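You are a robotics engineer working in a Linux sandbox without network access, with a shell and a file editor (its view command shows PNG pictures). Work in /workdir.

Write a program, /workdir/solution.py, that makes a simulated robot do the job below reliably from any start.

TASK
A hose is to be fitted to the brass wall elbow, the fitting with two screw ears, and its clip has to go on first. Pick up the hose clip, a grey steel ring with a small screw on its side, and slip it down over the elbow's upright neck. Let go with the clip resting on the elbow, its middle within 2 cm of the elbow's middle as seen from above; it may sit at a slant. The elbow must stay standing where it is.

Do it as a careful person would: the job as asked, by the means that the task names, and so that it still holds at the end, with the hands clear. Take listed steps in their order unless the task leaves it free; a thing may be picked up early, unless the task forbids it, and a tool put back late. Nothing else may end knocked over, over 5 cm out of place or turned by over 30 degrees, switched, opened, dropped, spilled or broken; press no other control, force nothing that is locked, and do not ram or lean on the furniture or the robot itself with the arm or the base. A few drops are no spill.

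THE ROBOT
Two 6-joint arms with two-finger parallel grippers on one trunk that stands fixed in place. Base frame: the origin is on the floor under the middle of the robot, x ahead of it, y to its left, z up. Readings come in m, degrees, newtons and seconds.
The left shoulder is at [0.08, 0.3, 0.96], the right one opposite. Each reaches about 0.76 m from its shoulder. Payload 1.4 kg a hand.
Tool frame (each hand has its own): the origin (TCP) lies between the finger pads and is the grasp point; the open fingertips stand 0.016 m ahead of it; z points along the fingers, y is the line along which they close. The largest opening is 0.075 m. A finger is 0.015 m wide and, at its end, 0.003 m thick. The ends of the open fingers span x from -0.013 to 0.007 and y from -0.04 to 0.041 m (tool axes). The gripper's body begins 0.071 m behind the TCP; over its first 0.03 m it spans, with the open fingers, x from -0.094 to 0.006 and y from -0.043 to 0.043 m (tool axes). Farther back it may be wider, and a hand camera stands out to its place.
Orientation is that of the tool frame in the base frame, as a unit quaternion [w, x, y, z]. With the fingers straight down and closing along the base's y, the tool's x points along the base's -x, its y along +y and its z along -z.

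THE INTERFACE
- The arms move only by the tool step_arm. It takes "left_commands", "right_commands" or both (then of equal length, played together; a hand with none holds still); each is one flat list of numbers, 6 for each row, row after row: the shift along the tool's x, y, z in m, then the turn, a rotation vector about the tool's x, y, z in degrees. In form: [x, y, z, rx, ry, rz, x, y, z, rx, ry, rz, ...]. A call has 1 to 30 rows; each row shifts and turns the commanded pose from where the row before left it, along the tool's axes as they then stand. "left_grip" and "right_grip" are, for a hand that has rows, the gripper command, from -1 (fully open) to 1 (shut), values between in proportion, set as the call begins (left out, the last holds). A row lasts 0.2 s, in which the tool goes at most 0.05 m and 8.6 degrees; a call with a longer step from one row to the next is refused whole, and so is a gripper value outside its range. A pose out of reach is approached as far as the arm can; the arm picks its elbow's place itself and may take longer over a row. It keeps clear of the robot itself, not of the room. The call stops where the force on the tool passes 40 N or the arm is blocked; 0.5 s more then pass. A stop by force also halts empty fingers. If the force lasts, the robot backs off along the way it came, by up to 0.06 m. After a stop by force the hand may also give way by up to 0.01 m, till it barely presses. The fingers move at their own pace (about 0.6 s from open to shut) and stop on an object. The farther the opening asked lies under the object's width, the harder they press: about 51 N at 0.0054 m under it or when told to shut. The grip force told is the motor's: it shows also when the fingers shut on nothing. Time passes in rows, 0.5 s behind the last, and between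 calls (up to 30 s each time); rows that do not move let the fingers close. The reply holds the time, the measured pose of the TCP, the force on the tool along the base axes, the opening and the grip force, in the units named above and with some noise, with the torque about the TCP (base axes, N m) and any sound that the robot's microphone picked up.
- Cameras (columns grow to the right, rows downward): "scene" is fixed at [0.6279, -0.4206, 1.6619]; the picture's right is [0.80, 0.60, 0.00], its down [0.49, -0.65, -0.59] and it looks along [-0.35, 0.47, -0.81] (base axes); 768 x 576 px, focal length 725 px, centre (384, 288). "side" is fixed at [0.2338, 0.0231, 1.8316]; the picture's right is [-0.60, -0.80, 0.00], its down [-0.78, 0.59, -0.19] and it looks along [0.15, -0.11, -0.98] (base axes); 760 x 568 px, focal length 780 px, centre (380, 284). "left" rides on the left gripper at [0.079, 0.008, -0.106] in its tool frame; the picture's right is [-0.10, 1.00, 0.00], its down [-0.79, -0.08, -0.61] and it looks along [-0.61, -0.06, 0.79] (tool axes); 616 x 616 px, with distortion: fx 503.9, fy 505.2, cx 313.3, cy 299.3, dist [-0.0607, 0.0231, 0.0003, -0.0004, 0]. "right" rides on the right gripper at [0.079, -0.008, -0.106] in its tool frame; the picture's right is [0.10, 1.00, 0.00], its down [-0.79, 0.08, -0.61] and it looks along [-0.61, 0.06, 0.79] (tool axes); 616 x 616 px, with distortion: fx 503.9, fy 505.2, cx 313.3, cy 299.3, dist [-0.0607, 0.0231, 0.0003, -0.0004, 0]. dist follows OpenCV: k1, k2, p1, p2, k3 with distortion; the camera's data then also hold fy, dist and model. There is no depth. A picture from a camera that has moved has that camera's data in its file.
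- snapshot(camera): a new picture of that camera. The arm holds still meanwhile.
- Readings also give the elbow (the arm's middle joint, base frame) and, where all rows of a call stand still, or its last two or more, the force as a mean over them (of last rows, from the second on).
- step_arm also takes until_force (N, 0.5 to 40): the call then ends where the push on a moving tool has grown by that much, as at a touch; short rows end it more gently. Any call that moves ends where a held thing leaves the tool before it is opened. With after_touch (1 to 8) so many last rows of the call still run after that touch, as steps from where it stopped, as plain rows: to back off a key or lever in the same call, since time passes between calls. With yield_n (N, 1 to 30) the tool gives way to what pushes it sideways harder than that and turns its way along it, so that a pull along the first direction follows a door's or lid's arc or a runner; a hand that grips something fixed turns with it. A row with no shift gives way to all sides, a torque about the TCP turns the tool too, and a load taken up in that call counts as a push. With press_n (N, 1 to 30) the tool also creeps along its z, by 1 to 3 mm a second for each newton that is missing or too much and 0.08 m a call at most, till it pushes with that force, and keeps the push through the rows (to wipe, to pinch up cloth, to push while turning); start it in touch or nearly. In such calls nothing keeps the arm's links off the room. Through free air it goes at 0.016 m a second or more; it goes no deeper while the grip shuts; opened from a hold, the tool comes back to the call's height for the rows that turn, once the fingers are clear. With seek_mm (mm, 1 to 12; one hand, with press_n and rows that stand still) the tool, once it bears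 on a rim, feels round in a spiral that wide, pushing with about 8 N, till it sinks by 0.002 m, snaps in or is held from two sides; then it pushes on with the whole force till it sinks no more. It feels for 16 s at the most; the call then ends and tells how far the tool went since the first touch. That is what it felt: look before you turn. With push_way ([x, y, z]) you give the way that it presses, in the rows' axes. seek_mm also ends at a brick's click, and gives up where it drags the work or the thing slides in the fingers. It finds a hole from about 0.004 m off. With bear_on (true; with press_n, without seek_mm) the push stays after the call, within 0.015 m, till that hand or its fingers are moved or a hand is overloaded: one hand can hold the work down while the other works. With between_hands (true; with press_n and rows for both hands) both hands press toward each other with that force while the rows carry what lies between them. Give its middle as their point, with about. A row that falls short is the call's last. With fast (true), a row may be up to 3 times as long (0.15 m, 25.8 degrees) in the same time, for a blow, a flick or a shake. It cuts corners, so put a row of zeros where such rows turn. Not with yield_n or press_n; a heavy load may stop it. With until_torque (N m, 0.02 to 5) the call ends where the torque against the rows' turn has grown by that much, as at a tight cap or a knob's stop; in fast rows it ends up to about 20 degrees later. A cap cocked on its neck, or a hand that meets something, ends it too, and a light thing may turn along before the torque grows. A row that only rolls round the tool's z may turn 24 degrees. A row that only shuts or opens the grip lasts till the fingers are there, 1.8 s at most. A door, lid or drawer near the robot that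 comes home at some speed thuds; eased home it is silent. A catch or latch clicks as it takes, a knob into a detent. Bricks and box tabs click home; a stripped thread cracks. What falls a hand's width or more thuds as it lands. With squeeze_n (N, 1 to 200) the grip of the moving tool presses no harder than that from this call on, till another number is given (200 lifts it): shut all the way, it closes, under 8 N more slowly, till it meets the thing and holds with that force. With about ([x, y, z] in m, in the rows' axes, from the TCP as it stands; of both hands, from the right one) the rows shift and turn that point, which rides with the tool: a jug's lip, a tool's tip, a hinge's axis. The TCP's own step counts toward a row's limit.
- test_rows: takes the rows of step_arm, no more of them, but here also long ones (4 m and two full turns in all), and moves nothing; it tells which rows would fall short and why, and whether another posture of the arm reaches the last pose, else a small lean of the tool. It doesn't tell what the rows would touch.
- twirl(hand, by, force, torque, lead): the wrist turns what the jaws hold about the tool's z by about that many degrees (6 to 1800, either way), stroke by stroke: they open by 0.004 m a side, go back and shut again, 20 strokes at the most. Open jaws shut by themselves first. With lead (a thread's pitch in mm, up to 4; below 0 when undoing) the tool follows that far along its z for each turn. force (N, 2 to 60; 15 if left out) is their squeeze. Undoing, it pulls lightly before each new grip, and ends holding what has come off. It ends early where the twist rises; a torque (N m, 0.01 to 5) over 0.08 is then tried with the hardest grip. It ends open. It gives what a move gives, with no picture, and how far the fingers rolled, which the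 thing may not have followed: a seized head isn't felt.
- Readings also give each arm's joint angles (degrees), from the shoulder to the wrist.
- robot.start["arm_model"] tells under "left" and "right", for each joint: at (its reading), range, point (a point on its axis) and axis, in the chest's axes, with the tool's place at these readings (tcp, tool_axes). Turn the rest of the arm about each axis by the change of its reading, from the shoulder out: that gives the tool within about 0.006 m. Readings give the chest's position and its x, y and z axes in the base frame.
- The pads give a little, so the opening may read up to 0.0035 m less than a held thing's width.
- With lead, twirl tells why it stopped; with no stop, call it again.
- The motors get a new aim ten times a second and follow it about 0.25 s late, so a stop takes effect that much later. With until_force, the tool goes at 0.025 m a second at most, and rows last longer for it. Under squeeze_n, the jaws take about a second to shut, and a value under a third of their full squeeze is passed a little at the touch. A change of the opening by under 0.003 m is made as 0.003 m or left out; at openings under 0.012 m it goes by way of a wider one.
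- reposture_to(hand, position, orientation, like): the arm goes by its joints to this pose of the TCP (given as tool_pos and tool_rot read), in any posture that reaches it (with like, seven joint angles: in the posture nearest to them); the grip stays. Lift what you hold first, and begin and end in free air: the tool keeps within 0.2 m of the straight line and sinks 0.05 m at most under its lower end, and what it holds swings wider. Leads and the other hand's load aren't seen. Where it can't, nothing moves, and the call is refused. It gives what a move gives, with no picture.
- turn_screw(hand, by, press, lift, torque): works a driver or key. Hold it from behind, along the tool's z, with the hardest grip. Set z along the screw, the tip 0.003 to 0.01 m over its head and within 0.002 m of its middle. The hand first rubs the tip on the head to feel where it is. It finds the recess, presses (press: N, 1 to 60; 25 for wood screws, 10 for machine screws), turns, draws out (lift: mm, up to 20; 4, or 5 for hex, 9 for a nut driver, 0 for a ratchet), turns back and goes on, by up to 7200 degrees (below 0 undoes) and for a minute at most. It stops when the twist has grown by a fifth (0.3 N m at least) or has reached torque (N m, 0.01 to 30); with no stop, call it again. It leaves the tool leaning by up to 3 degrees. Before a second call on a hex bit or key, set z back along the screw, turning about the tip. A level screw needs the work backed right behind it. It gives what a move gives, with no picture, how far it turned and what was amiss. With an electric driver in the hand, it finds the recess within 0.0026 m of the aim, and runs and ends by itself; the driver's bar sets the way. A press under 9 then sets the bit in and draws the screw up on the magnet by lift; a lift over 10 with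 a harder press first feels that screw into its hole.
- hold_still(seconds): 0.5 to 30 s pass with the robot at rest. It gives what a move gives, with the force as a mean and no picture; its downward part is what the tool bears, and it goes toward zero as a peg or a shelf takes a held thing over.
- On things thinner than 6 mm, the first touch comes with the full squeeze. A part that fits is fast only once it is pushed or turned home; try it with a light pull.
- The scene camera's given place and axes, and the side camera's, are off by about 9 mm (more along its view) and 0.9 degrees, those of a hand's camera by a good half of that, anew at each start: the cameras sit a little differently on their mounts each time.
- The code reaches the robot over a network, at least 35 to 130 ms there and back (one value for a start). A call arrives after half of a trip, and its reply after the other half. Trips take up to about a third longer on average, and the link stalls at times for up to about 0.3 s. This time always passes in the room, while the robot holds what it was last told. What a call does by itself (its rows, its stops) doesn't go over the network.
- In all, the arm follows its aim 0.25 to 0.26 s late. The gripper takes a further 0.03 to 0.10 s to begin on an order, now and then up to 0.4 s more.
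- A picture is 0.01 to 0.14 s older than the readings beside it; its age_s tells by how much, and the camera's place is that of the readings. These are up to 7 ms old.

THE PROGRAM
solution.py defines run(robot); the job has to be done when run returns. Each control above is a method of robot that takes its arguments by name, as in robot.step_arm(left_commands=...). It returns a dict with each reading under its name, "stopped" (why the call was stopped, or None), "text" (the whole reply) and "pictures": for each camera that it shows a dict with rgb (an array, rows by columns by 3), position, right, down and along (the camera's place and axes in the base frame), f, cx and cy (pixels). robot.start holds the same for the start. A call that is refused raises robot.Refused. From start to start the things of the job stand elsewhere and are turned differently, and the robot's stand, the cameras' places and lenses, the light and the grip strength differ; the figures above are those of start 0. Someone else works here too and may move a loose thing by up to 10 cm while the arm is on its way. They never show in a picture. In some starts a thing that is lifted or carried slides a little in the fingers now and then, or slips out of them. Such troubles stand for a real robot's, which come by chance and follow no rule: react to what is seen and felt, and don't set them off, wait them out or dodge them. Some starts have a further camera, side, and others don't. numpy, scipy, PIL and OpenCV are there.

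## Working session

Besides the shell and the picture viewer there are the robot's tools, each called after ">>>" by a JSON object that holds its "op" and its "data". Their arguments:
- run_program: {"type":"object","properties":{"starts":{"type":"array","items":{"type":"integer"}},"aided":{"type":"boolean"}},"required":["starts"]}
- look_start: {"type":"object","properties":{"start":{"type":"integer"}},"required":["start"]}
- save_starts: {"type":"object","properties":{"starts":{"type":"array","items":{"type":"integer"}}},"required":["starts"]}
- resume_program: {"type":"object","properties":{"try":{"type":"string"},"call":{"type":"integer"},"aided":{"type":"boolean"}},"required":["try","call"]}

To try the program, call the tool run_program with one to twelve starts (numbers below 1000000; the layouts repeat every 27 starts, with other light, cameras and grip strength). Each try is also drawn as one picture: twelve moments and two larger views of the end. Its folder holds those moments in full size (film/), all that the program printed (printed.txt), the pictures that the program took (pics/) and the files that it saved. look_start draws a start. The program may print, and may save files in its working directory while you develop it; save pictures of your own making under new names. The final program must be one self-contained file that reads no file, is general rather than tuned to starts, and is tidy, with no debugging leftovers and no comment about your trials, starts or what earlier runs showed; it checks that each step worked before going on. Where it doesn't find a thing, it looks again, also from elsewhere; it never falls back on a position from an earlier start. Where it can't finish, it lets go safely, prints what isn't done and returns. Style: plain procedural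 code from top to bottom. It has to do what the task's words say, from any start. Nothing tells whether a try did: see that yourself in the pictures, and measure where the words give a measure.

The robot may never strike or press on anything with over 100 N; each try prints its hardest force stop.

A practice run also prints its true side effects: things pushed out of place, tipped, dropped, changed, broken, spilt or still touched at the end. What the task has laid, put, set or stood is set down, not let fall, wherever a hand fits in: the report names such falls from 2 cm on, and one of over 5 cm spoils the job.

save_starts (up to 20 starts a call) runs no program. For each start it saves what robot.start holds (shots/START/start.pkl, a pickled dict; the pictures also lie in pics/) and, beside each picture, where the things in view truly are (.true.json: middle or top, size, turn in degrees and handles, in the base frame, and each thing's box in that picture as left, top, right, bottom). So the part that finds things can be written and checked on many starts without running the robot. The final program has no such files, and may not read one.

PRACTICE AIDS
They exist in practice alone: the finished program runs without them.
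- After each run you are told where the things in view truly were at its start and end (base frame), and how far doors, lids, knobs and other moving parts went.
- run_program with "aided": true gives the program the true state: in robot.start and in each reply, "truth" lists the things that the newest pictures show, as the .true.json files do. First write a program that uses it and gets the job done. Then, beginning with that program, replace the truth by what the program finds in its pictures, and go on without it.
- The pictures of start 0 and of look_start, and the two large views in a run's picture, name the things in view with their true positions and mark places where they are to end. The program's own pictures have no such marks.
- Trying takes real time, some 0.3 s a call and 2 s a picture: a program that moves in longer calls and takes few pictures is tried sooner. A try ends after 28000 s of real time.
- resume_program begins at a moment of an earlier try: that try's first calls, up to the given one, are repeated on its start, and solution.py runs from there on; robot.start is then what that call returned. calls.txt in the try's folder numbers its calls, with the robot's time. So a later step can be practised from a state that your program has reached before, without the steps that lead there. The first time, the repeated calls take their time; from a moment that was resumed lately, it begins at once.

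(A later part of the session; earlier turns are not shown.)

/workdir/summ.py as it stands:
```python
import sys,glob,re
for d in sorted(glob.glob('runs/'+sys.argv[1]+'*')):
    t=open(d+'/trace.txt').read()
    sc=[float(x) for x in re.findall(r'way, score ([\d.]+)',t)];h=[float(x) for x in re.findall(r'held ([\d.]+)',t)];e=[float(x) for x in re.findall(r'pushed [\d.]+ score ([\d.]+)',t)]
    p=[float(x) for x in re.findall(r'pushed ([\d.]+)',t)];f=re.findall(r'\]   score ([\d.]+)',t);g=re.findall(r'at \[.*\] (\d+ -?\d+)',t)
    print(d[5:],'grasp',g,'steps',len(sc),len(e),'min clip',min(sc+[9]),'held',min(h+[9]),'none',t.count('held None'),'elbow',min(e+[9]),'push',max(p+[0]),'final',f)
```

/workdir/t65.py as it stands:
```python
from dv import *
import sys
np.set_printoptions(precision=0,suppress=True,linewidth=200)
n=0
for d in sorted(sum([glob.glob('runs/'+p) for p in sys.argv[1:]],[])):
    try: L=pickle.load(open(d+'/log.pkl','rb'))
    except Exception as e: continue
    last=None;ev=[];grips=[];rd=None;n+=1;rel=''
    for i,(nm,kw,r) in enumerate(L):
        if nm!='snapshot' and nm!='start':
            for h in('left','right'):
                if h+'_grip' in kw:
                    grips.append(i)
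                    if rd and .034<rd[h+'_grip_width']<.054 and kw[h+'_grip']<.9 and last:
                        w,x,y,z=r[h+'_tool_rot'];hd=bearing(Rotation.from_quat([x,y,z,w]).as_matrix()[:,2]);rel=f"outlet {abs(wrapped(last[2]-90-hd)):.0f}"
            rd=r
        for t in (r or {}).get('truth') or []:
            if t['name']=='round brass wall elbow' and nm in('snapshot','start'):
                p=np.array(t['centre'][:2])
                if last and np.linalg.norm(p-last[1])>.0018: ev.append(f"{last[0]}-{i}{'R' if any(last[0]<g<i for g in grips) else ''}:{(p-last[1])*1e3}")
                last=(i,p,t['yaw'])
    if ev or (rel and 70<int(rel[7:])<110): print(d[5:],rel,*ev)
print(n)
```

>>> {"op": "run_program", "data": {"starts": [220,221,222,223,224,225,226,227,228,229], "aided": true}}

```text
start 220: the program ran to its end; ended at 93 s after 64 calls; force stops 0; side effects: none; picture: runs/023_start220/film.png
truly, at the start (base frame, m): hose clip middle [0.589, -0.034, 0.906], turned 151.0 degrees; round brass wall elbow middle [0.488, 0.18, 0.917], turned -40.0 degrees; left door of the right cupboard middle [0.479, -0.201, 0.505], turned to 0.0 degrees (shut 0.0, open 108.0); right door of the left cupboard middle [0.479, 0.201, 0.505], turned to 0.0 degrees (shut 0.0, open 108.0); tee bin middle [0.785, 0.425, 0.926], turned -90.0 degrees; copper coupling middle [0.775, -0.144, 0.909], turned -90.0 degrees; copper coupling middle [0.751, -0.088, 0.909], turned -67.0 degrees; copper coupling middle [0.773, -0.12, 0.909], turned 178.0 degrees; copper coupling middle [0.739, -0.053, 0.909], turned -113.0 degrees; copper coupling middle [0.81, -0.194, 0.909], turned -93.0 degrees; copper coupling middle [0.774, -0.097, 0.909],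 turned -90.0 degrees; copper coupling middle [0.797, -0.147, 0.909], turned -71.0 degrees; copper coupling middle [0.757, -0.059, 0.909], turned -111.0 degrees; copper slip coupling middle [0.819, -0.167, 0.909], turned -163.0 degrees; copper coupling middle [0.775, -0.066, 0.909], turned -112.0 degrees; copper coupling middle [0.816, -0.144, 0.909], turned -73.0 degrees
truly, at the end (base frame, m): hose clip middle [0.489, 0.187, 0.917], turned 171.0 degrees; round brass wall elbow middle [0.488, 0.18, 0.917], turned -40.0 degrees
truly, parts that move: left door of the right cupboard turns from 0 (shut) to 108 (open) degrees: 0 at the start, 0 to 0 on the way, 0 at the end; right door of the left cupboard turns from 0 (shut) to 108 (open) degrees: 0 at the start, 0 to 0 on the way, 0 at the end
[10] Reaching for the clip with the left hand. | [16] The clip is not where it was, or the way to it is block | [17] Reaching for the clip with the left hand. | [63] The clip rests round the neck, 2 mm off its middle. | [64] Done.

start 221: the program ran to its end; ended at 83 s after 57 calls; force stops 0; side effects: none; picture: runs/023_start221/film.png
truly, at the start (base frame, m): hose clip middle [0.653, -0.308, 0.906], turned -169.0 degrees; round brass wall elbow middle [0.591, -0.084, 0.917], turned -114.0 degrees; left door of the right cupboard middle [0.479, -0.201, 0.505], turned to 0.0 degrees (shut 0.0, open 108.0); right door of the left cupboard middle [0.479, 0.201, 0.505], turned to 0.0 degrees (shut 0.0, open 108.0); copper coupling middle [0.775, -0.144, 0.909], turned -90.0 degrees; scale power key middle [0.785, -0.43, 0.947], slid to -0.0 (shut 0.0, open 0.002); copper coupling middle [0.751, -0.088, 0.909], turned -67.0 degrees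; copper coupling middle [0.773, -0.12, 0.909], turned 178.0 degrees; copper coupling middle [0.739, -0.053, 0.909], turned -113.0 degrees; copper coupling middle [0.81, -0.194, 0.909], turned -93.0 degrees; copper coupling middle [0.774, -0.097, 0.909], turned -90.0 degrees; copper coupling middle [0.797, -0.147, 0.909], turned -71.0 degrees; tare key middle [0.785, -0.475, 0.947], slid to -0.0 (shut 0.0, open 0.002); short copper tube middle [0.566, -0.695, 0.912], turned -92.0 degrees; copper coupling middle [0.757, -0.059, 0.909], turned -111.0 degrees; copper slip coupling middle [0.819, -0.167, 0.909], turned -163.0 degrees
truly, at the end (base frame, m): hose clip middle [0.592, -0.082, 0.92], turned -156.0 degrees; round brass wall elbow middle [0.591, -0.084, 0.917], turned -114.0 degrees
truly, parts that move: left door of the right cupboard turns from 0 (shut) to 108 (open) degrees: 0 at the start, 0 to 0 on the way, 0 at the end; right door of the left cupboard turns from 0 (shut) to 108 (open) degrees: 0 at the start, 0 to 0 on the way, 0 at the end; scale power key slides from 0 (shut) to 2 (open) mm: -0 at the start, -0 to -0 on the way, -0 at the end; tare key slides from 0 (shut) to 2 (open) mm: -0 at the start, -0 to -0 on the way, -0 at the end; sample key slides from 0 (shut) to 2 (open) mm: -0 at the start, -0 to -0 on the way, -0 at the end
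[10] Reaching for the clip with the right hand. | [16] The clip is not where it was, or the way to it is block | [17] Reaching for the clip with the right hand. | [56] The clip rests round the neck, 0 mm off its middle. | [57] Done.

start 222: the program ran to its end; ended at 82 s after 65 calls; force stops 0; side effects: none; picture: runs/023_start222/film.png
truly, at the start (base frame, m): hose clip middle [0.623, -0.291, 0.906], turned 97.0 degrees; round brass wall elbow middle [0.505, -0.058, 0.917], turned -136.0 degrees; left door of the right cupboard middle [0.429, -0.251, 0.505], turned to 0.0 degrees (shut 0.0, open 108.0); right door of the left cupboard middle [0.429, 0.151, 0.505], turned to 0.0 degrees (shut 0.0, open 108.0); copper coupling middle [0.701, -0.138, 0.909], turned -67.0 degrees; copper coupling middle [0.689, -0.103, 0.909], turned -113.0 degrees; copper coupling middle [0.725, -0.194, 0.909], turned -90.0 degrees; hand brush middle [0.6, 0.35, 0.553], turned -86.0 degrees; copper coupling middle [0.723, -0.17, 0.909], turned 178.0 degrees; tee bin middle [0.735, 0.375, 0.926], turned -90.0 degrees; copper coupling middle [0.707, -0.109, 0.909], turned -111.0 degrees; copper coupling middle [0.724, -0.147, 0.909], turned -90.0 degrees
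truly, at the end (base frame, m): hose clip middle [0.511, -0.058, 0.916], turned 108.0 degrees; round brass wall elbow middle [0.505, -0.058, 0.917], turned -136.0 degrees
truly, parts that move: left door of the right cupboard turns from 0 (shut) to 108 (open) degrees: 0 at the start, 0 to 0 on the way, 0 at the end; right door of the left cupboard turns from 0 (shut) to 108 (open) degrees: 0 at the start, 0 to 0 on the way, 0 at the end
[10] Reaching for the clip with the right hand. | [63] The clip rests round the neck, 1 mm off its middle. | [65] Done.

start 223: the program ran to its end; ended at 121 s after 71 calls; force stops 0; side effects: none; picture: runs/023_start223/film.png
truly, at the start (base frame, m): hose clip middle [0.543, -0.098, 0.906], turned 2.0 degrees; round brass wall elbow middle [0.481, -0.014, 0.917], turned -12.0 degrees; left door of the right cupboard middle [0.429, -0.251, 0.505], turned to 0.0 degrees (shut 0.0, open 108.0); right door of the left cupboard middle [0.429, 0.151, 0.505], turned to 0.0 degrees (shut 0.0, open 108.0); copper coupling middle [0.701, -0.138, 0.909], turned -67.0 degrees; copper coupling middle [0.689, -0.103, 0.909], turned -113.0 degrees; copper coupling middle [0.725, -0.194, 0.909], turned -90.0 degrees; hand brush middle [0.6, 0.35, 0.553], turned -86.0 degrees; copper coupling middle [0.723, -0.17, 0.909], turned 178.0 degrees; tee bin middle [0.735, 0.375, 0.926], turned -90.0 degrees; copper coupling middle [0.724, -0.147, 0.909], turned -90.0 degrees; copper coupling middle [0.707, -0.109, 0.909], turned -111.0 degrees
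truly, at the end (base frame, m): hose clip middle [0.468, -0.009, 0.927], turned -88.0 degrees; round brass wall elbow middle [0.477, -0.015, 0.917], turned -15.0 degrees; bench rag middle [0.516, 0.708, 0.901], its own corners [[0.413, 0.842, 0.901], [0.409, 0.585, 0.901], [0.611, 0.578, 0.901], [0.616, 0.834, 0.902]], 100% lying open
truly, parts that move: left door of the right cupboard turns from 0 (shut) to 108 (open) degrees: 0 at the start, 0 to 0 on the way, 0 at the end; right door of the left cupboard turns from 0 (shut) to 108 (open) degrees: 0 at the start, 0 to 0 on the way, 0 at the end; scale power key slides from 0 (shut) to 2 (open) mm: -0 at the start, -0 to -0 on the way, -0 at the end; tare key slides from 0 (shut) to 2 (open) mm: -0 at the start, -0 to -0 on the way, -0 at the end; sample key slides from 0 (shut) to 2 (open) mm: -0 at the start, -0 to -0 on the way, -0 at the end
[15] Reaching for the clip with the right hand. | [19] The clip is not where it was, or the way to it is block | [20] Reaching for the clip with the right hand. | [70] The clip rests round the neck, 5 mm off its middle. | [71] Done.

start 224: the program ran to its end; ended at 85 s after 60 calls; force stops 0; side effects: none; picture: runs/023_start224/film.png
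truly, at the start (base frame, m): hose clip middle [0.58, -0.024, 0.906], turned 97.0 degrees; round brass wall elbow middle [0.484, 0.005, 0.917], turned 105.0 degrees; left door of the right cupboard middle [0.429, -0.201, 0.505], turned to 0.0 degrees (shut 0.0, open 108.0); right door of the left cupboard middle [0.429, 0.201, 0.505], turned to 0.0 degrees (shut 0.0, open 108.0); copper coupling middle [0.725, -0.144, 0.909], turned -90.0 degrees; copper coupling middle [0.701, -0.088, 0.909], turned -67.0 degrees
truly, at the end (base frame, m): hose clip middle [0.485, 0.006, 0.92], turned 105.0 degrees; round brass wall elbow middle [0.485, 0.005, 0.917], turned 105.0 degrees; short copper tube middle [0.516, -0.695, 0.912], turned -92.0 degrees
truly, parts that move: left door of the right cupboard turns from 0 (shut) to 108 (open) degrees: 0 at the start, 0 to 0 on the way, 0 at the end; right door of the left cupboard turns from 0 (shut) to 108 (open) degrees: 0 at the start, 0 to 0 on the way, 0 at the end
[10] Reaching for the clip with the right hand. | [59] The clip rests round the neck, 1 mm off its middle. | [60] Done.

start 225: the program ran to its end; ended at 123 s after 68 calls; force stops 0; side effects: none; picture: runs/023_start225/film.png
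truly, at the start (base frame, m): hose clip middle [0.492, 0.077, 0.906], turned 139.0 degrees; round brass wall elbow middle [0.606, 0.266, 0.917], turned 149.0 degrees; right door of the left cupboard middle [0.479, 0.201, 0.505], turned to 0.0 degrees (shut 0.0, open 108.0); left door of the right cupboard middle [0.479, -0.201, 0.505], turned to 0.0 degrees (shut 0.0, open 108.0); copper coupling middle [0.775, -0.144, 0.909], turned -90.0 degrees; tee bin middle [0.785, 0.425, 0.926], turned -90.0 degrees; scale power key middle [0.785, -0.43, 0.947], slid to -0.0 (shut 0.0, open 0.002); copper coupling middle [0.751, -0.088, 0.909], turned -67.0 degrees; copper coupling middle [0.773, -0.12, 0.909], turned 178.0 degrees; copper coupling middle [0.739, -0.053, 0.909], turned -113.0 degrees; copper coupling middle [0.81, -0.194, 0.909], turned -93.0 degrees; copper coupling middle [0.774, -0.097, 0.909], turned -90.0 degrees; copper coupling middle [0.797, -0.147, 0.909], turned -71.0 degrees; copper coupling middle [0.757, -0.059, 0.909], turned -111.0 degrees; copper slip coupling middle [0.819, -0.167, 0.909], turned -163.0 degrees; copper coupling middle [0.775, -0.066, 0.909], turned -112.0 degrees
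truly, at the end (base frame, m): hose clip middle [0.484, 0.022, 0.924], turned 125.0 degrees; round brass wall elbow middle [0.606, 0.266, 0.917], turned 149.0 degrees
truly, parts that move: right door of the left cupboard turns from 0 (shut) to 108 (open) degrees: 0 at the start, 0 to 0 on the way, 0 at the end; left door of the right cupboard turns from 0 (shut) to 108 (open) degrees: 0 at the start, 0 to 0 on the way, 0 at the end; scale power key slides from 0 (shut) to 2 (open) mm: -0 at the start, -0 to -0 on the way, -0 at the end; tare key slides from 0 (shut) to 2 (open) mm: -0 at the start, -0 to -0 on the way, -0 at the end; sample key slides from 0 (shut) to 2 (open) mm: -0 at the start, -0 to -0 on the way, -0 at the end
[11] Reaching for the clip with the left hand. | [15] The clip is not where it was, or the way to it is block | [16] Reaching for the clip with the left hand. | [18] The clip is not where it was, or the way to it is block | [18] Reaching for the clip with the left hand. | [36] The clip is not in the fingers. | [68] Not done: the clip was not found, and it is not seen on

start 226: the program ran to its end; ended at 89 s after 70 calls; force stops 0; side effects: none; picture: runs/023_start226/film.png
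truly, at the start (base frame, m): hose clip middle [0.46, -0.267, 0.906], turned -53.0 degrees; round brass wall elbow middle [0.438, 0.036, 0.917], turned 96.0 degrees; left door of the right cupboard middle [0.429, -0.201, 0.505], turned to 0.0 degrees (shut 0.0, open 108.0); right door of the left cupboard middle [0.429, 0.201, 0.505], turned to 0.0 degrees (shut 0.0, open 108.0); copper coupling middle [0.725, -0.144, 0.909], turned -90.0 degrees; copper coupling middle [0.701, -0.088, 0.909], turned -67.0 degrees; short copper tube middle [0.516, -0.695, 0.912], turned -92.0 degrees
truly, at the end (base frame, m): hose clip middle [0.432, 0.032, 0.917], turned -37.0 degrees; round brass wall elbow middle [0.437, 0.036, 0.917], turned 96.0 degrees; short copper tube middle [0.516, -0.695, 0.912], turned -92.0 degrees; short copper tube middle [0.488, -0.73, 0.912], turned -88.0 degrees
truly, parts that move: left door of the right cupboard turns from 0 (shut) to 108 (open) degrees: 0 at the start, 0 to 0 on the way, 0 at the end; right door of the left cupboard turns from 0 (shut) to 108 (open) degrees: 0 at the start, 0 to 0 on the way, 0 at the end; scale power key slides from 0 (shut) to 2 (open) mm: -0 at the start, -0 to -0 on the way, -0 at the end; tare key slides from 0 (shut) to 2 (open) mm: -0 at the start, -0 to -0 on the way, -0 at the end
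[11] Reaching for the clip with the right hand. | [68] The clip rests round the neck, 2 mm off its middle. | [70] Done.

start 227: the program ran to its end; ended at 126 s after 74 calls; force stops 0; side effects: none; picture: runs/023_start227/film.png
truly, at the start (base frame, m): hose clip middle [0.579, -0.073, 0.906], turned -3.0 degrees; round brass wall elbow middle [0.5, 0.121, 0.917], turned -158.0 degrees; left door of the right cupboard middle [0.429, -0.201, 0.505], turned to 0.0 degrees (shut 0.0, open 108.0); right door of the left cupboard middle [0.429, 0.201, 0.505], turned to 0.0 degrees (shut 0.0, open 108.0); copper coupling middle [0.725, -0.144, 0.909], turned -90.0 degrees; copper coupling middle [0.701, -0.088, 0.909], turned -67.0 degrees; tee bin middle [0.735, 0.425, 0.926], turned -90.0 degrees
truly, at the end (base frame, m): hose clip middle [0.505, 0.116, 0.917], turned 40.0 degrees; round brass wall elbow middle [0.501, 0.122, 0.917], turned -158.0 degrees; short copper tube middle [0.516, -0.695, 0.912], turned -92.0 degrees
truly, parts that move: left door of the right cupboard turns from 0 (shut) to 108 (open) degrees: 0 at the start, 0 to 0 on the way, 0 at the end; right door of the left cupboard turns from 0 (shut) to 108 (open) degrees: 0 at the start, 0 to 0 on the way, 0 at the end
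[10] Reaching for the clip with the right hand. | [13] The clip is not where it was, or the way to it is block | [16] Reaching for the clip with the right hand. | [73] The clip rests round the neck, 3 mm off its middle. | [74] Done.

start 228: the program ran to its end; ended at 115 s after 90 calls; force stops 0; side effects: none; picture: runs/023_start228/film.png
truly, at the start (base frame, m): hose clip middle [0.571, -0.162, 0.906], turned -41.0 degrees; round brass wall elbow middle [0.543, -0.065, 0.917], turned 107.0 degrees; left door of the right cupboard middle [0.429, -0.201, 0.505], turned to 0.0 degrees (shut 0.0, open 108.0); right door of the left cupboard middle [0.429, 0.201, 0.505], turned to 0.0 degrees (shut 0.0, open 108.0); copper coupling middle [0.725, -0.144, 0.909], turned -90.0 degrees; tee bin middle [0.735, 0.425, 0.926], turned -90.0 degrees; copper coupling middle [0.701, -0.088, 0.909], turned -67.0 degrees; short copper tube middle [0.516, -0.695, 0.912], turned -92.0 degrees
truly, at the end (base frame, m): hose clip middle [0.543, -0.069, 0.917], turned -158.0 degrees; round brass wall elbow middle [0.543, -0.065, 0.917], turned 107.0 degrees; short copper tube middle [0.516, -0.695, 0.912], turned -92.0 degrees
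truly, parts that move: left door of the right cupboard turns from 0 (shut) to 108 (open) degrees: 0 at the start, 0 to 0 on the way, 0 at the end; right door of the left cupboard turns from 0 (shut) to 108 (open) degrees: 0 at the start, 0 to 0 on the way, 0 at the end; scale power key slides from 0 (shut) to 2 (open) mm: -0 at the start, -0 to -0 on the way, -0 at the end
[11] Reaching for the clip with the right hand. | [17] The clip is not where it was, or the way to it is block | [18] Reaching for the clip with the right hand. | [43] The clip is not in the fingers. | [48] Reaching for the clip with the right hand. | [89] The clip rests round the neck, 1 mm off its middle. | [90] Done.

start 229: the program ran to its end; ended at 92 s after 57 calls; force stops 0; side effects: none; picture: runs/023_start229/film.png
truly, at the start (base frame, m): hose clip middle [0.524, -0.189, 0.906], turned 172.0 degrees; round brass wall elbow middle [0.501, 0.092, 0.917], turned 91.0 degrees; left door of the right cupboard middle [0.429, -0.201, 0.505], turned to 0.0 degrees (shut 0.0, open 108.0); right door of the left cupboard middle [0.429, 0.201, 0.505], turned to 0.0 degrees (shut 0.0, open 108.0); copper coupling middle [0.725, -0.144, 0.909], turned -90.0 degrees; copper coupling middle [0.701, -0.088, 0.909], turned -67.0 degrees; tee bin middle [0.735, 0.425, 0.926], turned -90.0 degrees; short copper tube middle [0.516, -0.695, 0.912], turned -92.0 degrees
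truly, at the end (base frame, m): hose clip middle [0.495, 0.096, 0.917], turned -136.0 degrees; round brass wall elbow middle [0.5, 0.092, 0.917], turned 90.0 degrees; short copper tube middle [0.516, -0.695, 0.912], turned -92.0 degrees; short copper tube middle [0.488, -0.73, 0.912], turned -88.0 degrees
truly, parts that move: left door of the right cupboard turns from 0 (shut) to 108 (open) degrees: 0 at the start, 0 to 0 on the way, 0 at the end; right door of the left cupboard turns from 0 (shut) to 108 (open) degrees: 0 at the start, 0 to 0 on the way, 0 at the end
[11] Reaching for the clip with the right hand. | [56] The clip rests round the neck, 2 mm off its middle. | [57] Done.
```

View /workdir/runs/023_start223/film.png

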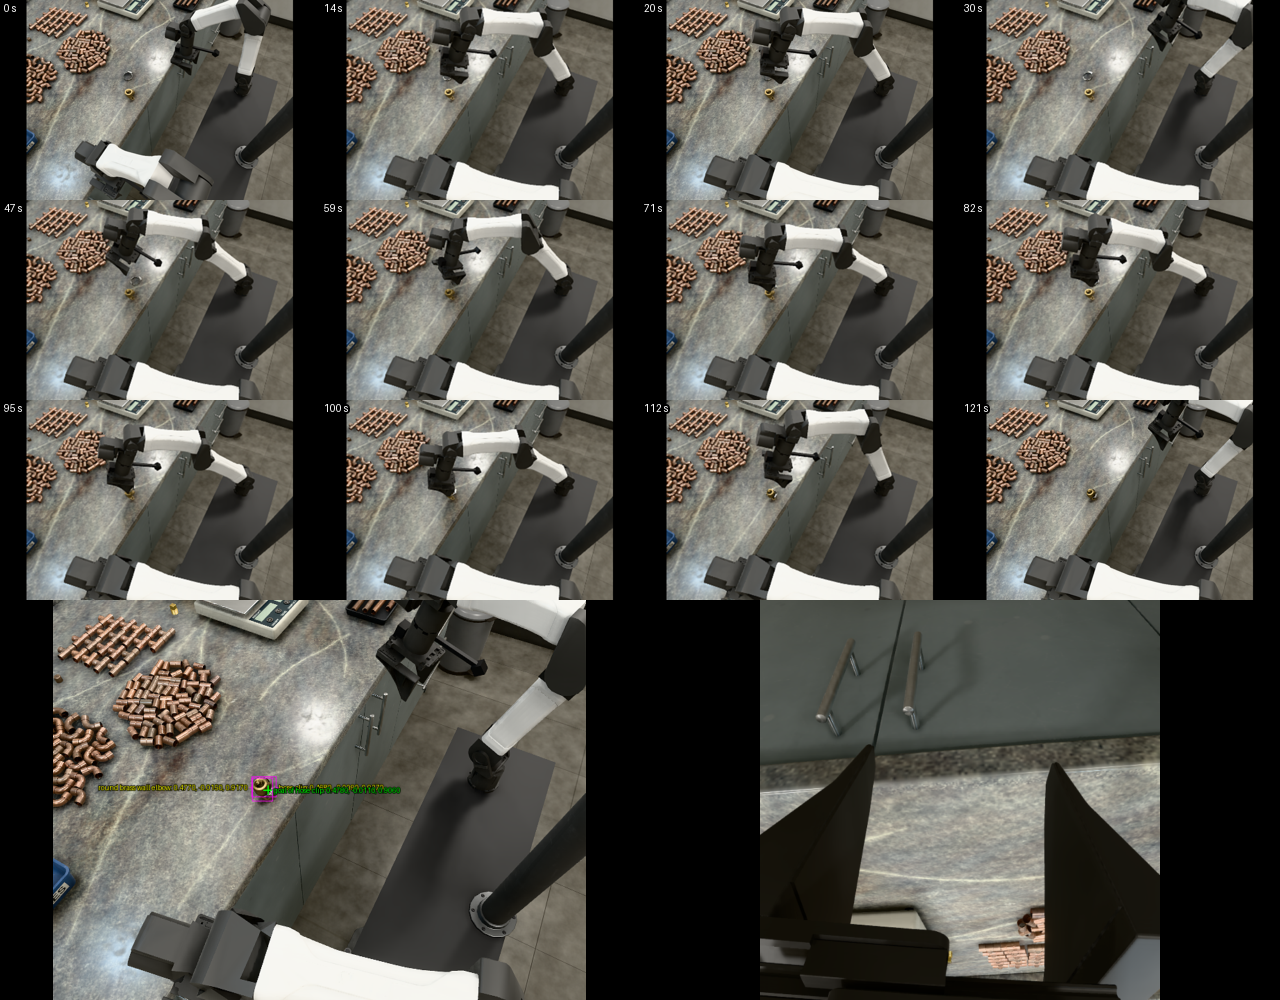

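```bash
cd /workdir && cat runs/023_start223/trace.txt; echo; cat runs/023_start225/trace.txt; cat t53.py; cat dv.py; cat show.py; python summ.py 023; python t65.py '023*'
```

```text
[15] Reaching for the clip with the right hand.
[15]   at [ 0.541 -0.088] 22 90
[17]   fingertips 80.4 mm over the counter, 0.4 mm off the way, score 0.72
[19] The clip is not where it was, or the way to it is blocked.
[20] Reaching for the clip with the right hand.
[20]   at [ 0.5   -0.083] 22 182
[22]   fingertips 68.0 mm over the counter, 4.7 mm off the way, score 0.74
[24]   fingertips 55.6 mm over the counter, 3.9 mm off the way, score 0.75
[26]   fingertips 35.7 mm over the counter, 4.9 mm off the way, score 0.74
[29]   fingertips 25.7 mm over the counter, 2.1 mm off the way, score 0.74
[31]   fingertips 18.2 mm over the counter, 0.9 mm off the way, score 0.72
[33]   fingertips 8.6 mm over the counter, 0.7 mm off the way, score 0.74
[35]   fingertips 5.0 mm over the counter, 0.6 mm off the way, score 0.74
[37]   fingertips 0.6 mm over the counter, 0.9 mm off the way, score 0.75
[42]   held 0.4 [-0.2 -0.1 -0.1] 1
[44]   held 0.4 [-0.2 -0.4  0.9] 5
[46]   held 0.39 [-0.2 -0.3  0.8] 5
[48]   held 0.4 [-0.2 -0.4  0.9] 5
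[50]   held 0.41 [-0.2 -0.4  1. ] 5
[50]   gap 10.1 off 6.2 1.5 slant 0.6 pushed 0.0 score 0.62
[52]   held 0.4 [-0.3 -0.4  1. ] 5
[52]   gap 22.5 off 0.4 1.6 slant 0.7 pushed 0.0 score 0.58
[54]   held 0.44 [-0.3 -0.3  1. ] 5
[54]   gap 0.1 off 3.2 0.4 slant 1.7 pushed 0.0 score 0.63
[56]   held 0.4 [-0.3 -0.4  1. ] 5
[56]   gap 18.3 off -3.8 -0.5 slant 1.2 pushed 0.0 score 0.61
[58]   held 0.49 [-3.7 -0.3  4.9] 11
[58]   gap -5.7 off -4.0 -0.7 slant 4.5 pushed 0.0 score 0.59
[60]   held 0.47 [-3.8 -0.2  4.9] 11
[60]   gap -5.9 off -4.2 -0.7 slant 5.5 pushed 4.8 score 0.61
[62]   held None None None
[62]   gap -9.3 off -4.8 -0.7 slant 6.3 pushed 0.0 score 0.60
[70] The clip rests round the neck, 5 mm off its middle.
[70]   score 0.40
[71] Done.

[11] Reaching for the clip with the left hand.
[11]   at [0.485 0.066] 25 -90
[13]   fingertips 78.9 mm over the counter, 5.3 mm off the way, score 0.75
[15] The clip is not where it was, or the way to it is blocked.
[16] Reaching for the clip with the left hand.
[16]   at [0.488 0.038] 25 -90
[18] The clip is not where it was, or the way to it is blocked.
[18] Reaching for the clip with the left hand.
[18]   at [ 0.486 -0.01 ] 25 -28
[20]   fingertips 79.6 mm over the counter, 0.8 mm off the way, score 0.74
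[22]   fingertips 46.0 mm over the counter, 7.1 mm off the way, score 0.78
[25]   fingertips 30.2 mm over the counter, 4.0 mm off the way, score 0.82
[27]   fingertips 22.5 mm over the counter, 0.7 mm off the way, score 0.82
[29]   fingertips 18.3 mm over the counter, 3.5 mm off the way, score 0.81
[31]   fingertips 1.3 mm over the counter, 2.3 mm off the way, score 0.83
[36] The clip is not in the fingers.
[68] Not done: the clip was not found, and it is not seen on the elbow.
from dv import *
import sys
ims=[]
for d,idxs in [(a.split(':')[0],a.split(':')[1].split(',')) for a in sys.argv[1:]]:
    L=pickle.load(open('runs/'+d+'/log.pkl','rb'))
    for i in map(int,idxs):
        n,kw,r=L[i]
        while n!='snapshot': i+=1;n,kw,r=L[i]
        pic=r['pictures'][kw['camera']];v=view_of(pic);T={t['name']:t for t in r.get('truth') or []}
        c=T.get('hose clip') or T.get('round brass wall elbow')
        px=np.round(project(v,np.array(c['centre']))) if c else np.array([308,200])
        ims.append(crop(pic,v,[],r=100,k=2,txt=f"{d[-2:]} {i} {kw['camera']} tilt {T.get('hose clip',{}).get('tilt')}",c=px,flip=kw['camera'] in('left','right')))
while len(ims)%4: ims.append(ims[0]*0)
cv2.imwrite('v/a.png',np.vstack([np.hstack(ims[i:i+4]) for i in range(0,len(ims),4)]))
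from sol import *
from data import *
from mont import mont
def truth(things):
    T={t['name']:t for t in things or []};out={}
    if 'hose clip' in T:
        c=T['hose clip'];out['clip']=np.array(c['centre'])+0.0035*level(c['yaw']+90)+[0,0,.0043];out['screw']=c['yaw']-90;out['tilt']=c['tilt']
    if 'round brass wall elbow' in T:
        e=T['round brass wall elbow'];out['elbow']=np.array(e['centre'])+0.0046*level(e['yaw']+90);out['elbow'][2]=.9335;out['outlet']=e['yaw']-90
    return out
def crop(pic,view,things,r=110,k=3,txt='',c=None,flip=True):
    im=pic['rgb'][:,:,::-1].copy()
    if c is None: c=np.round(project(view,things[0][1]['centre']-[0,0,.008]))
    c=np.clip(c,0,np.array(im.shape[1::-1])-1)
    im=cv2.resize(cv2.getRectSubPix(im,(2*r+1,2*r+1),tuple(map(float,c))),None,fx=k,fy=k,interpolation=cv2.INTER_CUBIC)
    for (sh,t),col in zip(things,[(0,255,0),(255,0,255),(0,200,255),(255,255,0)]):
        if 'centre' not in t: continue
        see=lambda p:project(view,placed(t,p))
        for p in see(sh(see)[:,:3]):
            q=((p-c+r+.5)*k-.5)*16;cv2.circle(im,(int(q[0]),int(q[1])),9,col,-1,cv2.LINE_AA,4)
    if flip: im=im[::-1,::-1].copy()
    cv2.putText(im,txt,(5,18),0,.5,(0,255,255),1,cv2.LINE_AA)
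    return im
import sys
from dv import *
d=sys.argv[1];L=pickle.load(open(d+'/log.pkl','rb'))
a,b=(int(sys.argv[2]),int(sys.argv[3])) if len(sys.argv)>2 else (0,len(L))
np.set_printoptions(precision=1,suppress=True,linewidth=200)
for i,(n,kw,r) in enumerate(L):
    if not a<=i<b: continue
    if n=='snapshot':
        T={t['name']:t for t in r.get('truth') or []}
        c=T.get('hose clip');e=T.get('round brass wall elbow')
        print(i,'snap',kw['camera'],c and (np.array(c['centre'])*1e3,c['yaw'],c['tilt']),e and (np.array(e['centre'])*1e3,e['yaw'],e['tilt']))
    elif n!='start':
        h='left' if 'left_commands' in kw else 'right'
        cmd=np.reshape(kw.get(h+'_commands',[0]*6),(-1,6))
        print(i,n[:4],h,len(cmd),cmd.sum(0)*[1e3,1e3,1e3,1,1,1],kw.get(h+'_grip',''),'t',r['clock'],np.array(r[h+'_tool_pos'])*1e3,'F',np.array(r[h+'_wrist_force']),r[h+'_grip_width'],r[h+'_finger_force'],r['stopped'] or '')
023_start220 grasp ['43 -90', '40 -90'] steps 8 9 min clip 0.61 held 0.45 none 0 elbow 0.41 push 0.0 final ['0.51']
023_start221 grasp ['34 -90', '40 -90'] steps 8 7 min clip 0.6 held 0.49 none 0 elbow 0.46 push 4.3 final ['0.53']
023_start222 grasp ['25 -8'] steps 6 13 min clip 0.67 held 0.37 none 0 elbow 0.5 push 3.6 final ['0.37']
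023_start223 grasp ['22 90', '22 182'] steps 9 7 min clip 0.72 held 0.39 none 1 elbow 0.58 push 4.8 final ['0.40']
023_start224 grasp ['34 17'] steps 7 10 min clip 0.58 held 0.37 none 0 elbow 0.46 push 4.6 final ['0.60']
023_start225 grasp ['25 -90', '25 -90', '25 -28'] steps 7 0 min clip 0.74 held 9 none 0 elbow 9 push 0 final []
023_start226 grasp ['25 162'] steps 8 14 min clip 0.66 held 0.35 none 0 elbow 0.48 push 3.1 final ['0.49']
023_start227 grasp ['40 162', '43 90'] steps 9 12 min clip 0.44 held 0.33 none 0 elbow 0.41 push 0.0 final ['0.32']
023_start228 grasp ['28 162', '28 162', '25 90'] steps 18 6 min clip 0.65 held 0.4 none 0 elbow 0.55 push 0.0 final ['0.49']
023_start229 grasp ['34 -90'] steps 8 5 min clip 0.6 held 0.36 none 0 elbow 0.43 push 4.1 final ['0.34']
023_start222 outlet 108
023_start223 outlet 147 60-62:[-2. -1.]
023_start227 outlet 71
10
```

```bash
cd /workdir && python show.py runs/023_start223 47 72; python t53.py 023_start223:54,56,58,60,62,64,68,70 023_start225:34,37,41,48
```

```text
47 step right 2 [ -0.8   1.6 -22.6   0.    0.    0. ]  t 82.3 [ 465.8  -16.9 1016.8] F [-7.4 -3.1 -3.7] 0.0408 20.1 
48 snap right (array([462., -24., 998.]), -60.0, 4) (array([481., -14., 917.]), -12.0, 0)
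49 step right 2 [ 0.1 -1.1 38.6  0.   0.   0. ]  t 87.4 [475.7 -10.1 965. ] F [11.7  8.   3.1] 0.0408 20.1 
50 snap right (array([473., -16., 949.]), -60.0, 2) (array([481., -14., 917.]), -12.0, 0)
51 step right 2 [-4.5  1.3  5.5  0.   0.   0. ]  t 94.9 [479.3  -5.8 978.9] F [-6.8 -4.8 -2.8] 0.0408 22.7 
52 snap right (array([477., -13., 962.]), -60.0, 4) (array([481., -14., 917.]), -12.0, 0)
53 step right 3 [3.4 1.1 9.2 0.  0.  0. ]  t 96.5 [477.   -5.6 957.2] F [7.2 4.2 2.4] 0.0408 22.8 
54 snap right (array([475., -14., 939.]), -60.0, 2) (array([481., -14., 917.]), -12.0, 0)
55 step right 1 [-3.7  0.5 -0.7  0.   0.   0. ]  t 97.7 [481.   -1.5 975.1] F [2.8 1.1 1.5] 0.0408 22.3 
56 snap right (array([479.,  -9., 958.]), -60.0, 4) (array([481., -14., 917.]), -12.0, 0)
57 step right 3 [ 6.5 -0.9  5.5  0.   0.   0. ]  t 99.9 [476.9  -4.1 954. ] F [7.5 3.9 2.4] 0.0401 22.0 
58 snap right (array([474., -12., 935.]), -64.0, 12) (array([480., -14., 917.]), -12.0, 0)
59 step right 2 [ 5.5 -1.   3.2  0.   0.   0. ]  t 101.2 [476.9  -4.8 953.5] F [8.2 5.2 3.8] 0.0401 21.5 
60 snap right (array([474., -12., 935.]), -64.0, 13) (array([480., -14., 917.]), -12.0, 0)
61 step right 2 [ 5.8 -1.   3.   0.   0.   0. ]  t 103.1 [475.   -5.6 949.8] F [6.1 4.4 2.1] 0.0398 22.3 
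62 snap right (array([473., -13., 930.]), -66.0, 25) (array([478., -15., 917.]), -15.0, 0)
63 step right 2 [-1.9  0.3 -4.6  0.   0.   0. ]  t 104.5 [473.3  -8.1 951.2] F [6.3 4.5 2. ] 0.0398 22.1 
64 step right 3 [0. 0. 0. 0. 0. 0.] -0.7066666666666668 t 105.8 [472.8  -8.6 950.5] F [5.6 4.  0.7] 0.0636 0.0 
65 step right 3 [ -6.5   1.8 -33.6   0.    0.    0. ]  t 107.0 [465.7 -13.1 994.4] F [-8.1 -6.1 -4.5] 0.0636 0.2 
66 step right 3 [0. 0. 0. 0. 0. 0.] -1.0 t 108.4 [466.1 -13.4 992.4] F [-1.3 -1.2  0.3] 0.0748 0.1 
67 step right 1 [19.4 -0.2 -7.8 -0.7 -2.5 -0.1]  t 109.2 [449.2 -25.8 985.8] F [7.9 6.7 4.7] 0.0748 0.1 
68 snap right (array([468.,  -9., 927.]), -88.0, 49) (array([477., -15., 917.]), -15.0, 0)
69 step right 3 [  8.3   2.7 -54.4   0.    0.    0. ]  t 111.6 [ 424.7  -42.8 1026.7] F [-0.7 -1.1 -2.4] 0.0748 0.0 
70 snap right (array([468.,  -9., 927.]), -88.0, 49) (array([477., -15., 917.]), -15.0, 0)
71 step right 10 [ 195.4 -251.5  -82.2   13.9    5.5   44.7]  t 120.5 [ 277.4 -347.2 1018.9] F [ 3.9 -0.9  2.7] 0.0748 0.1 
```

View /workdir/v/a.png

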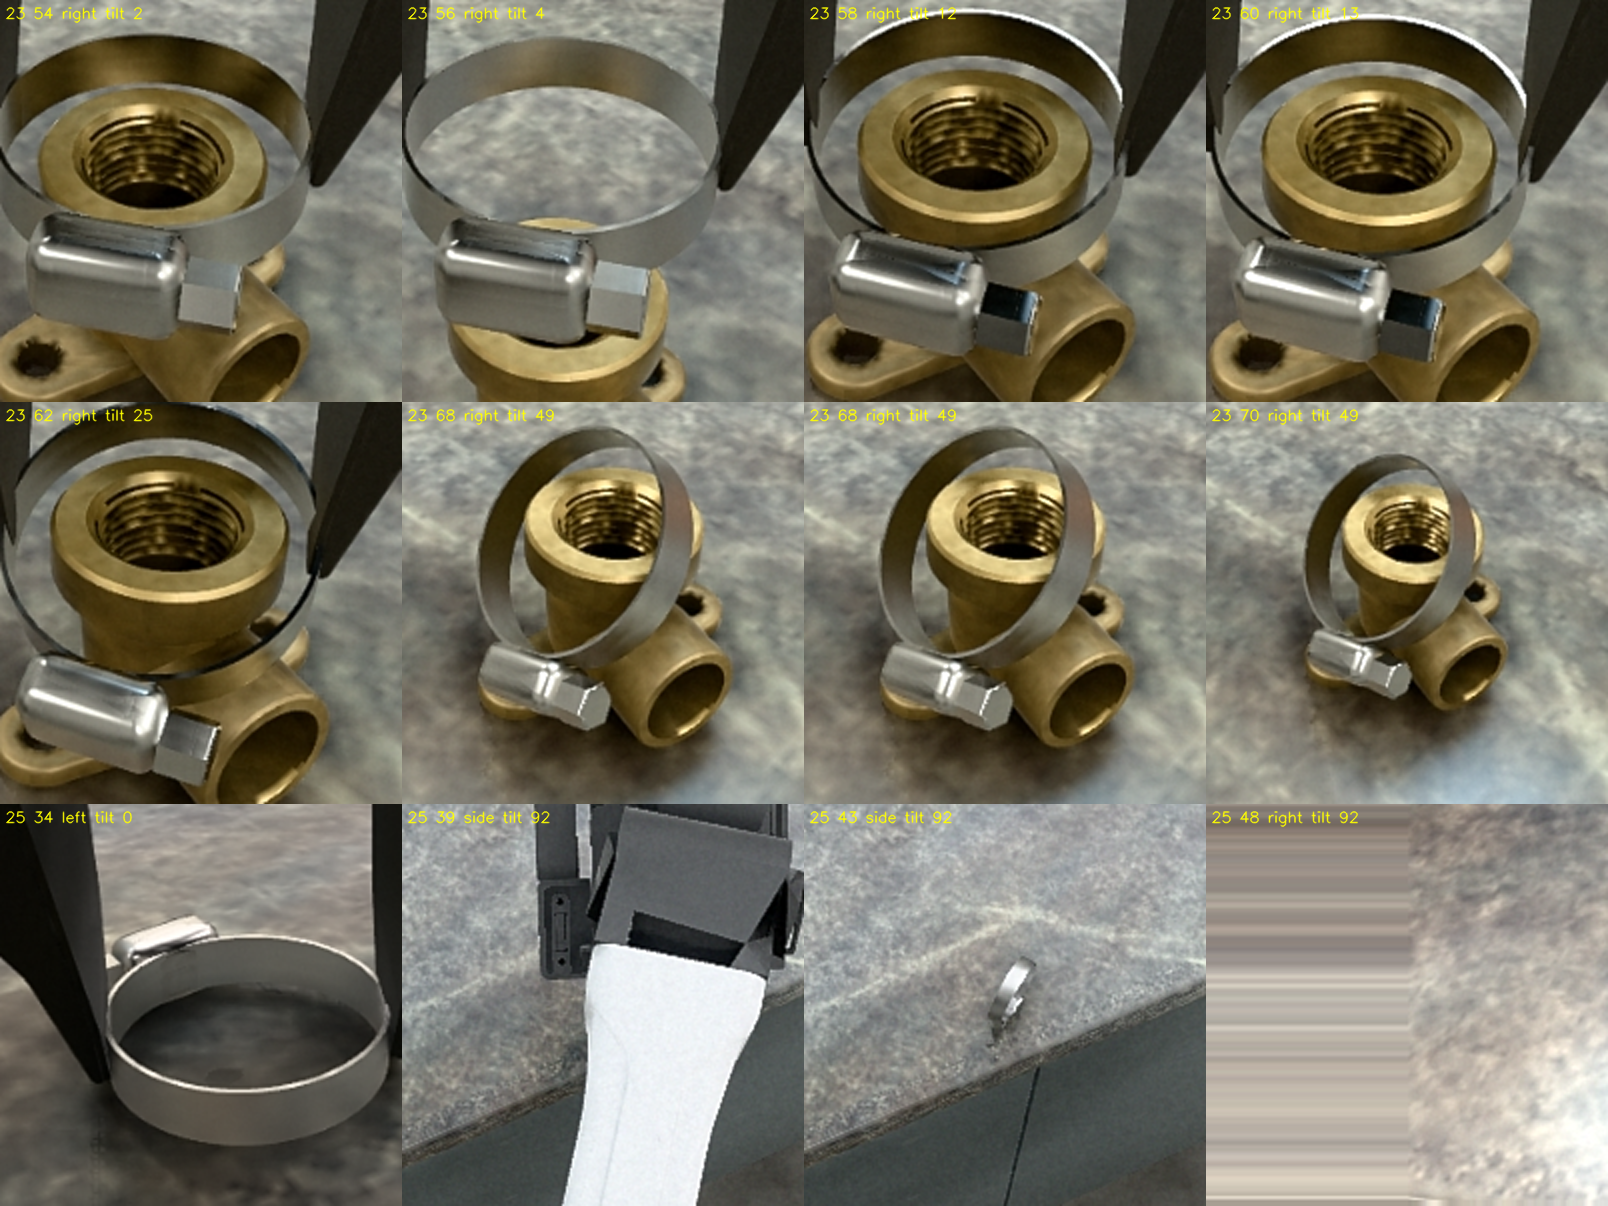

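```bash
cd /workdir; ls; cp -r src src_v4
```

```text
arm.py
both.pkl
build.sh
cal.py
cal2.py
common.py
data.py
devlog.py
dv.py
exp.py
exp2.py
fr.py
hook_drop.py
hook_put.py
kin.py
lag.py
mkneck.py
mkset.py
mont.py
neck.pkl
pics
plot.py
rel.py
replay.py
runs
set.pkl
shots
show.py
sol.py
sol_v2_ok.py
solution.py
src
src_v1
src_v2
src_v3
start0
summ.py
t1.py
t10.py
t11.py
t12.py
t13.py
t14.py
t15.py
t16.py
t17.py
t18.py
t19.py
t2.py
t20.py
t21.py
t22.py
t3.py
t30.py
t31.py
t32.py
t33.py
t34.py
t35.py
t36.py
t37.py
t38.py
t39.py
t4.py
t40.py
t5.py
t50.py
t51.py
t52.py
t53.py
t54.py
t55.py
t56.py
t57.py
t58.py
t59.py
t6.py
t60.py
t61.py
t62.py
t63.py
t64.py
t65.py
t7.py
t8.py
t9.py
v
vis.py
wig.py
yaw.pkl
```

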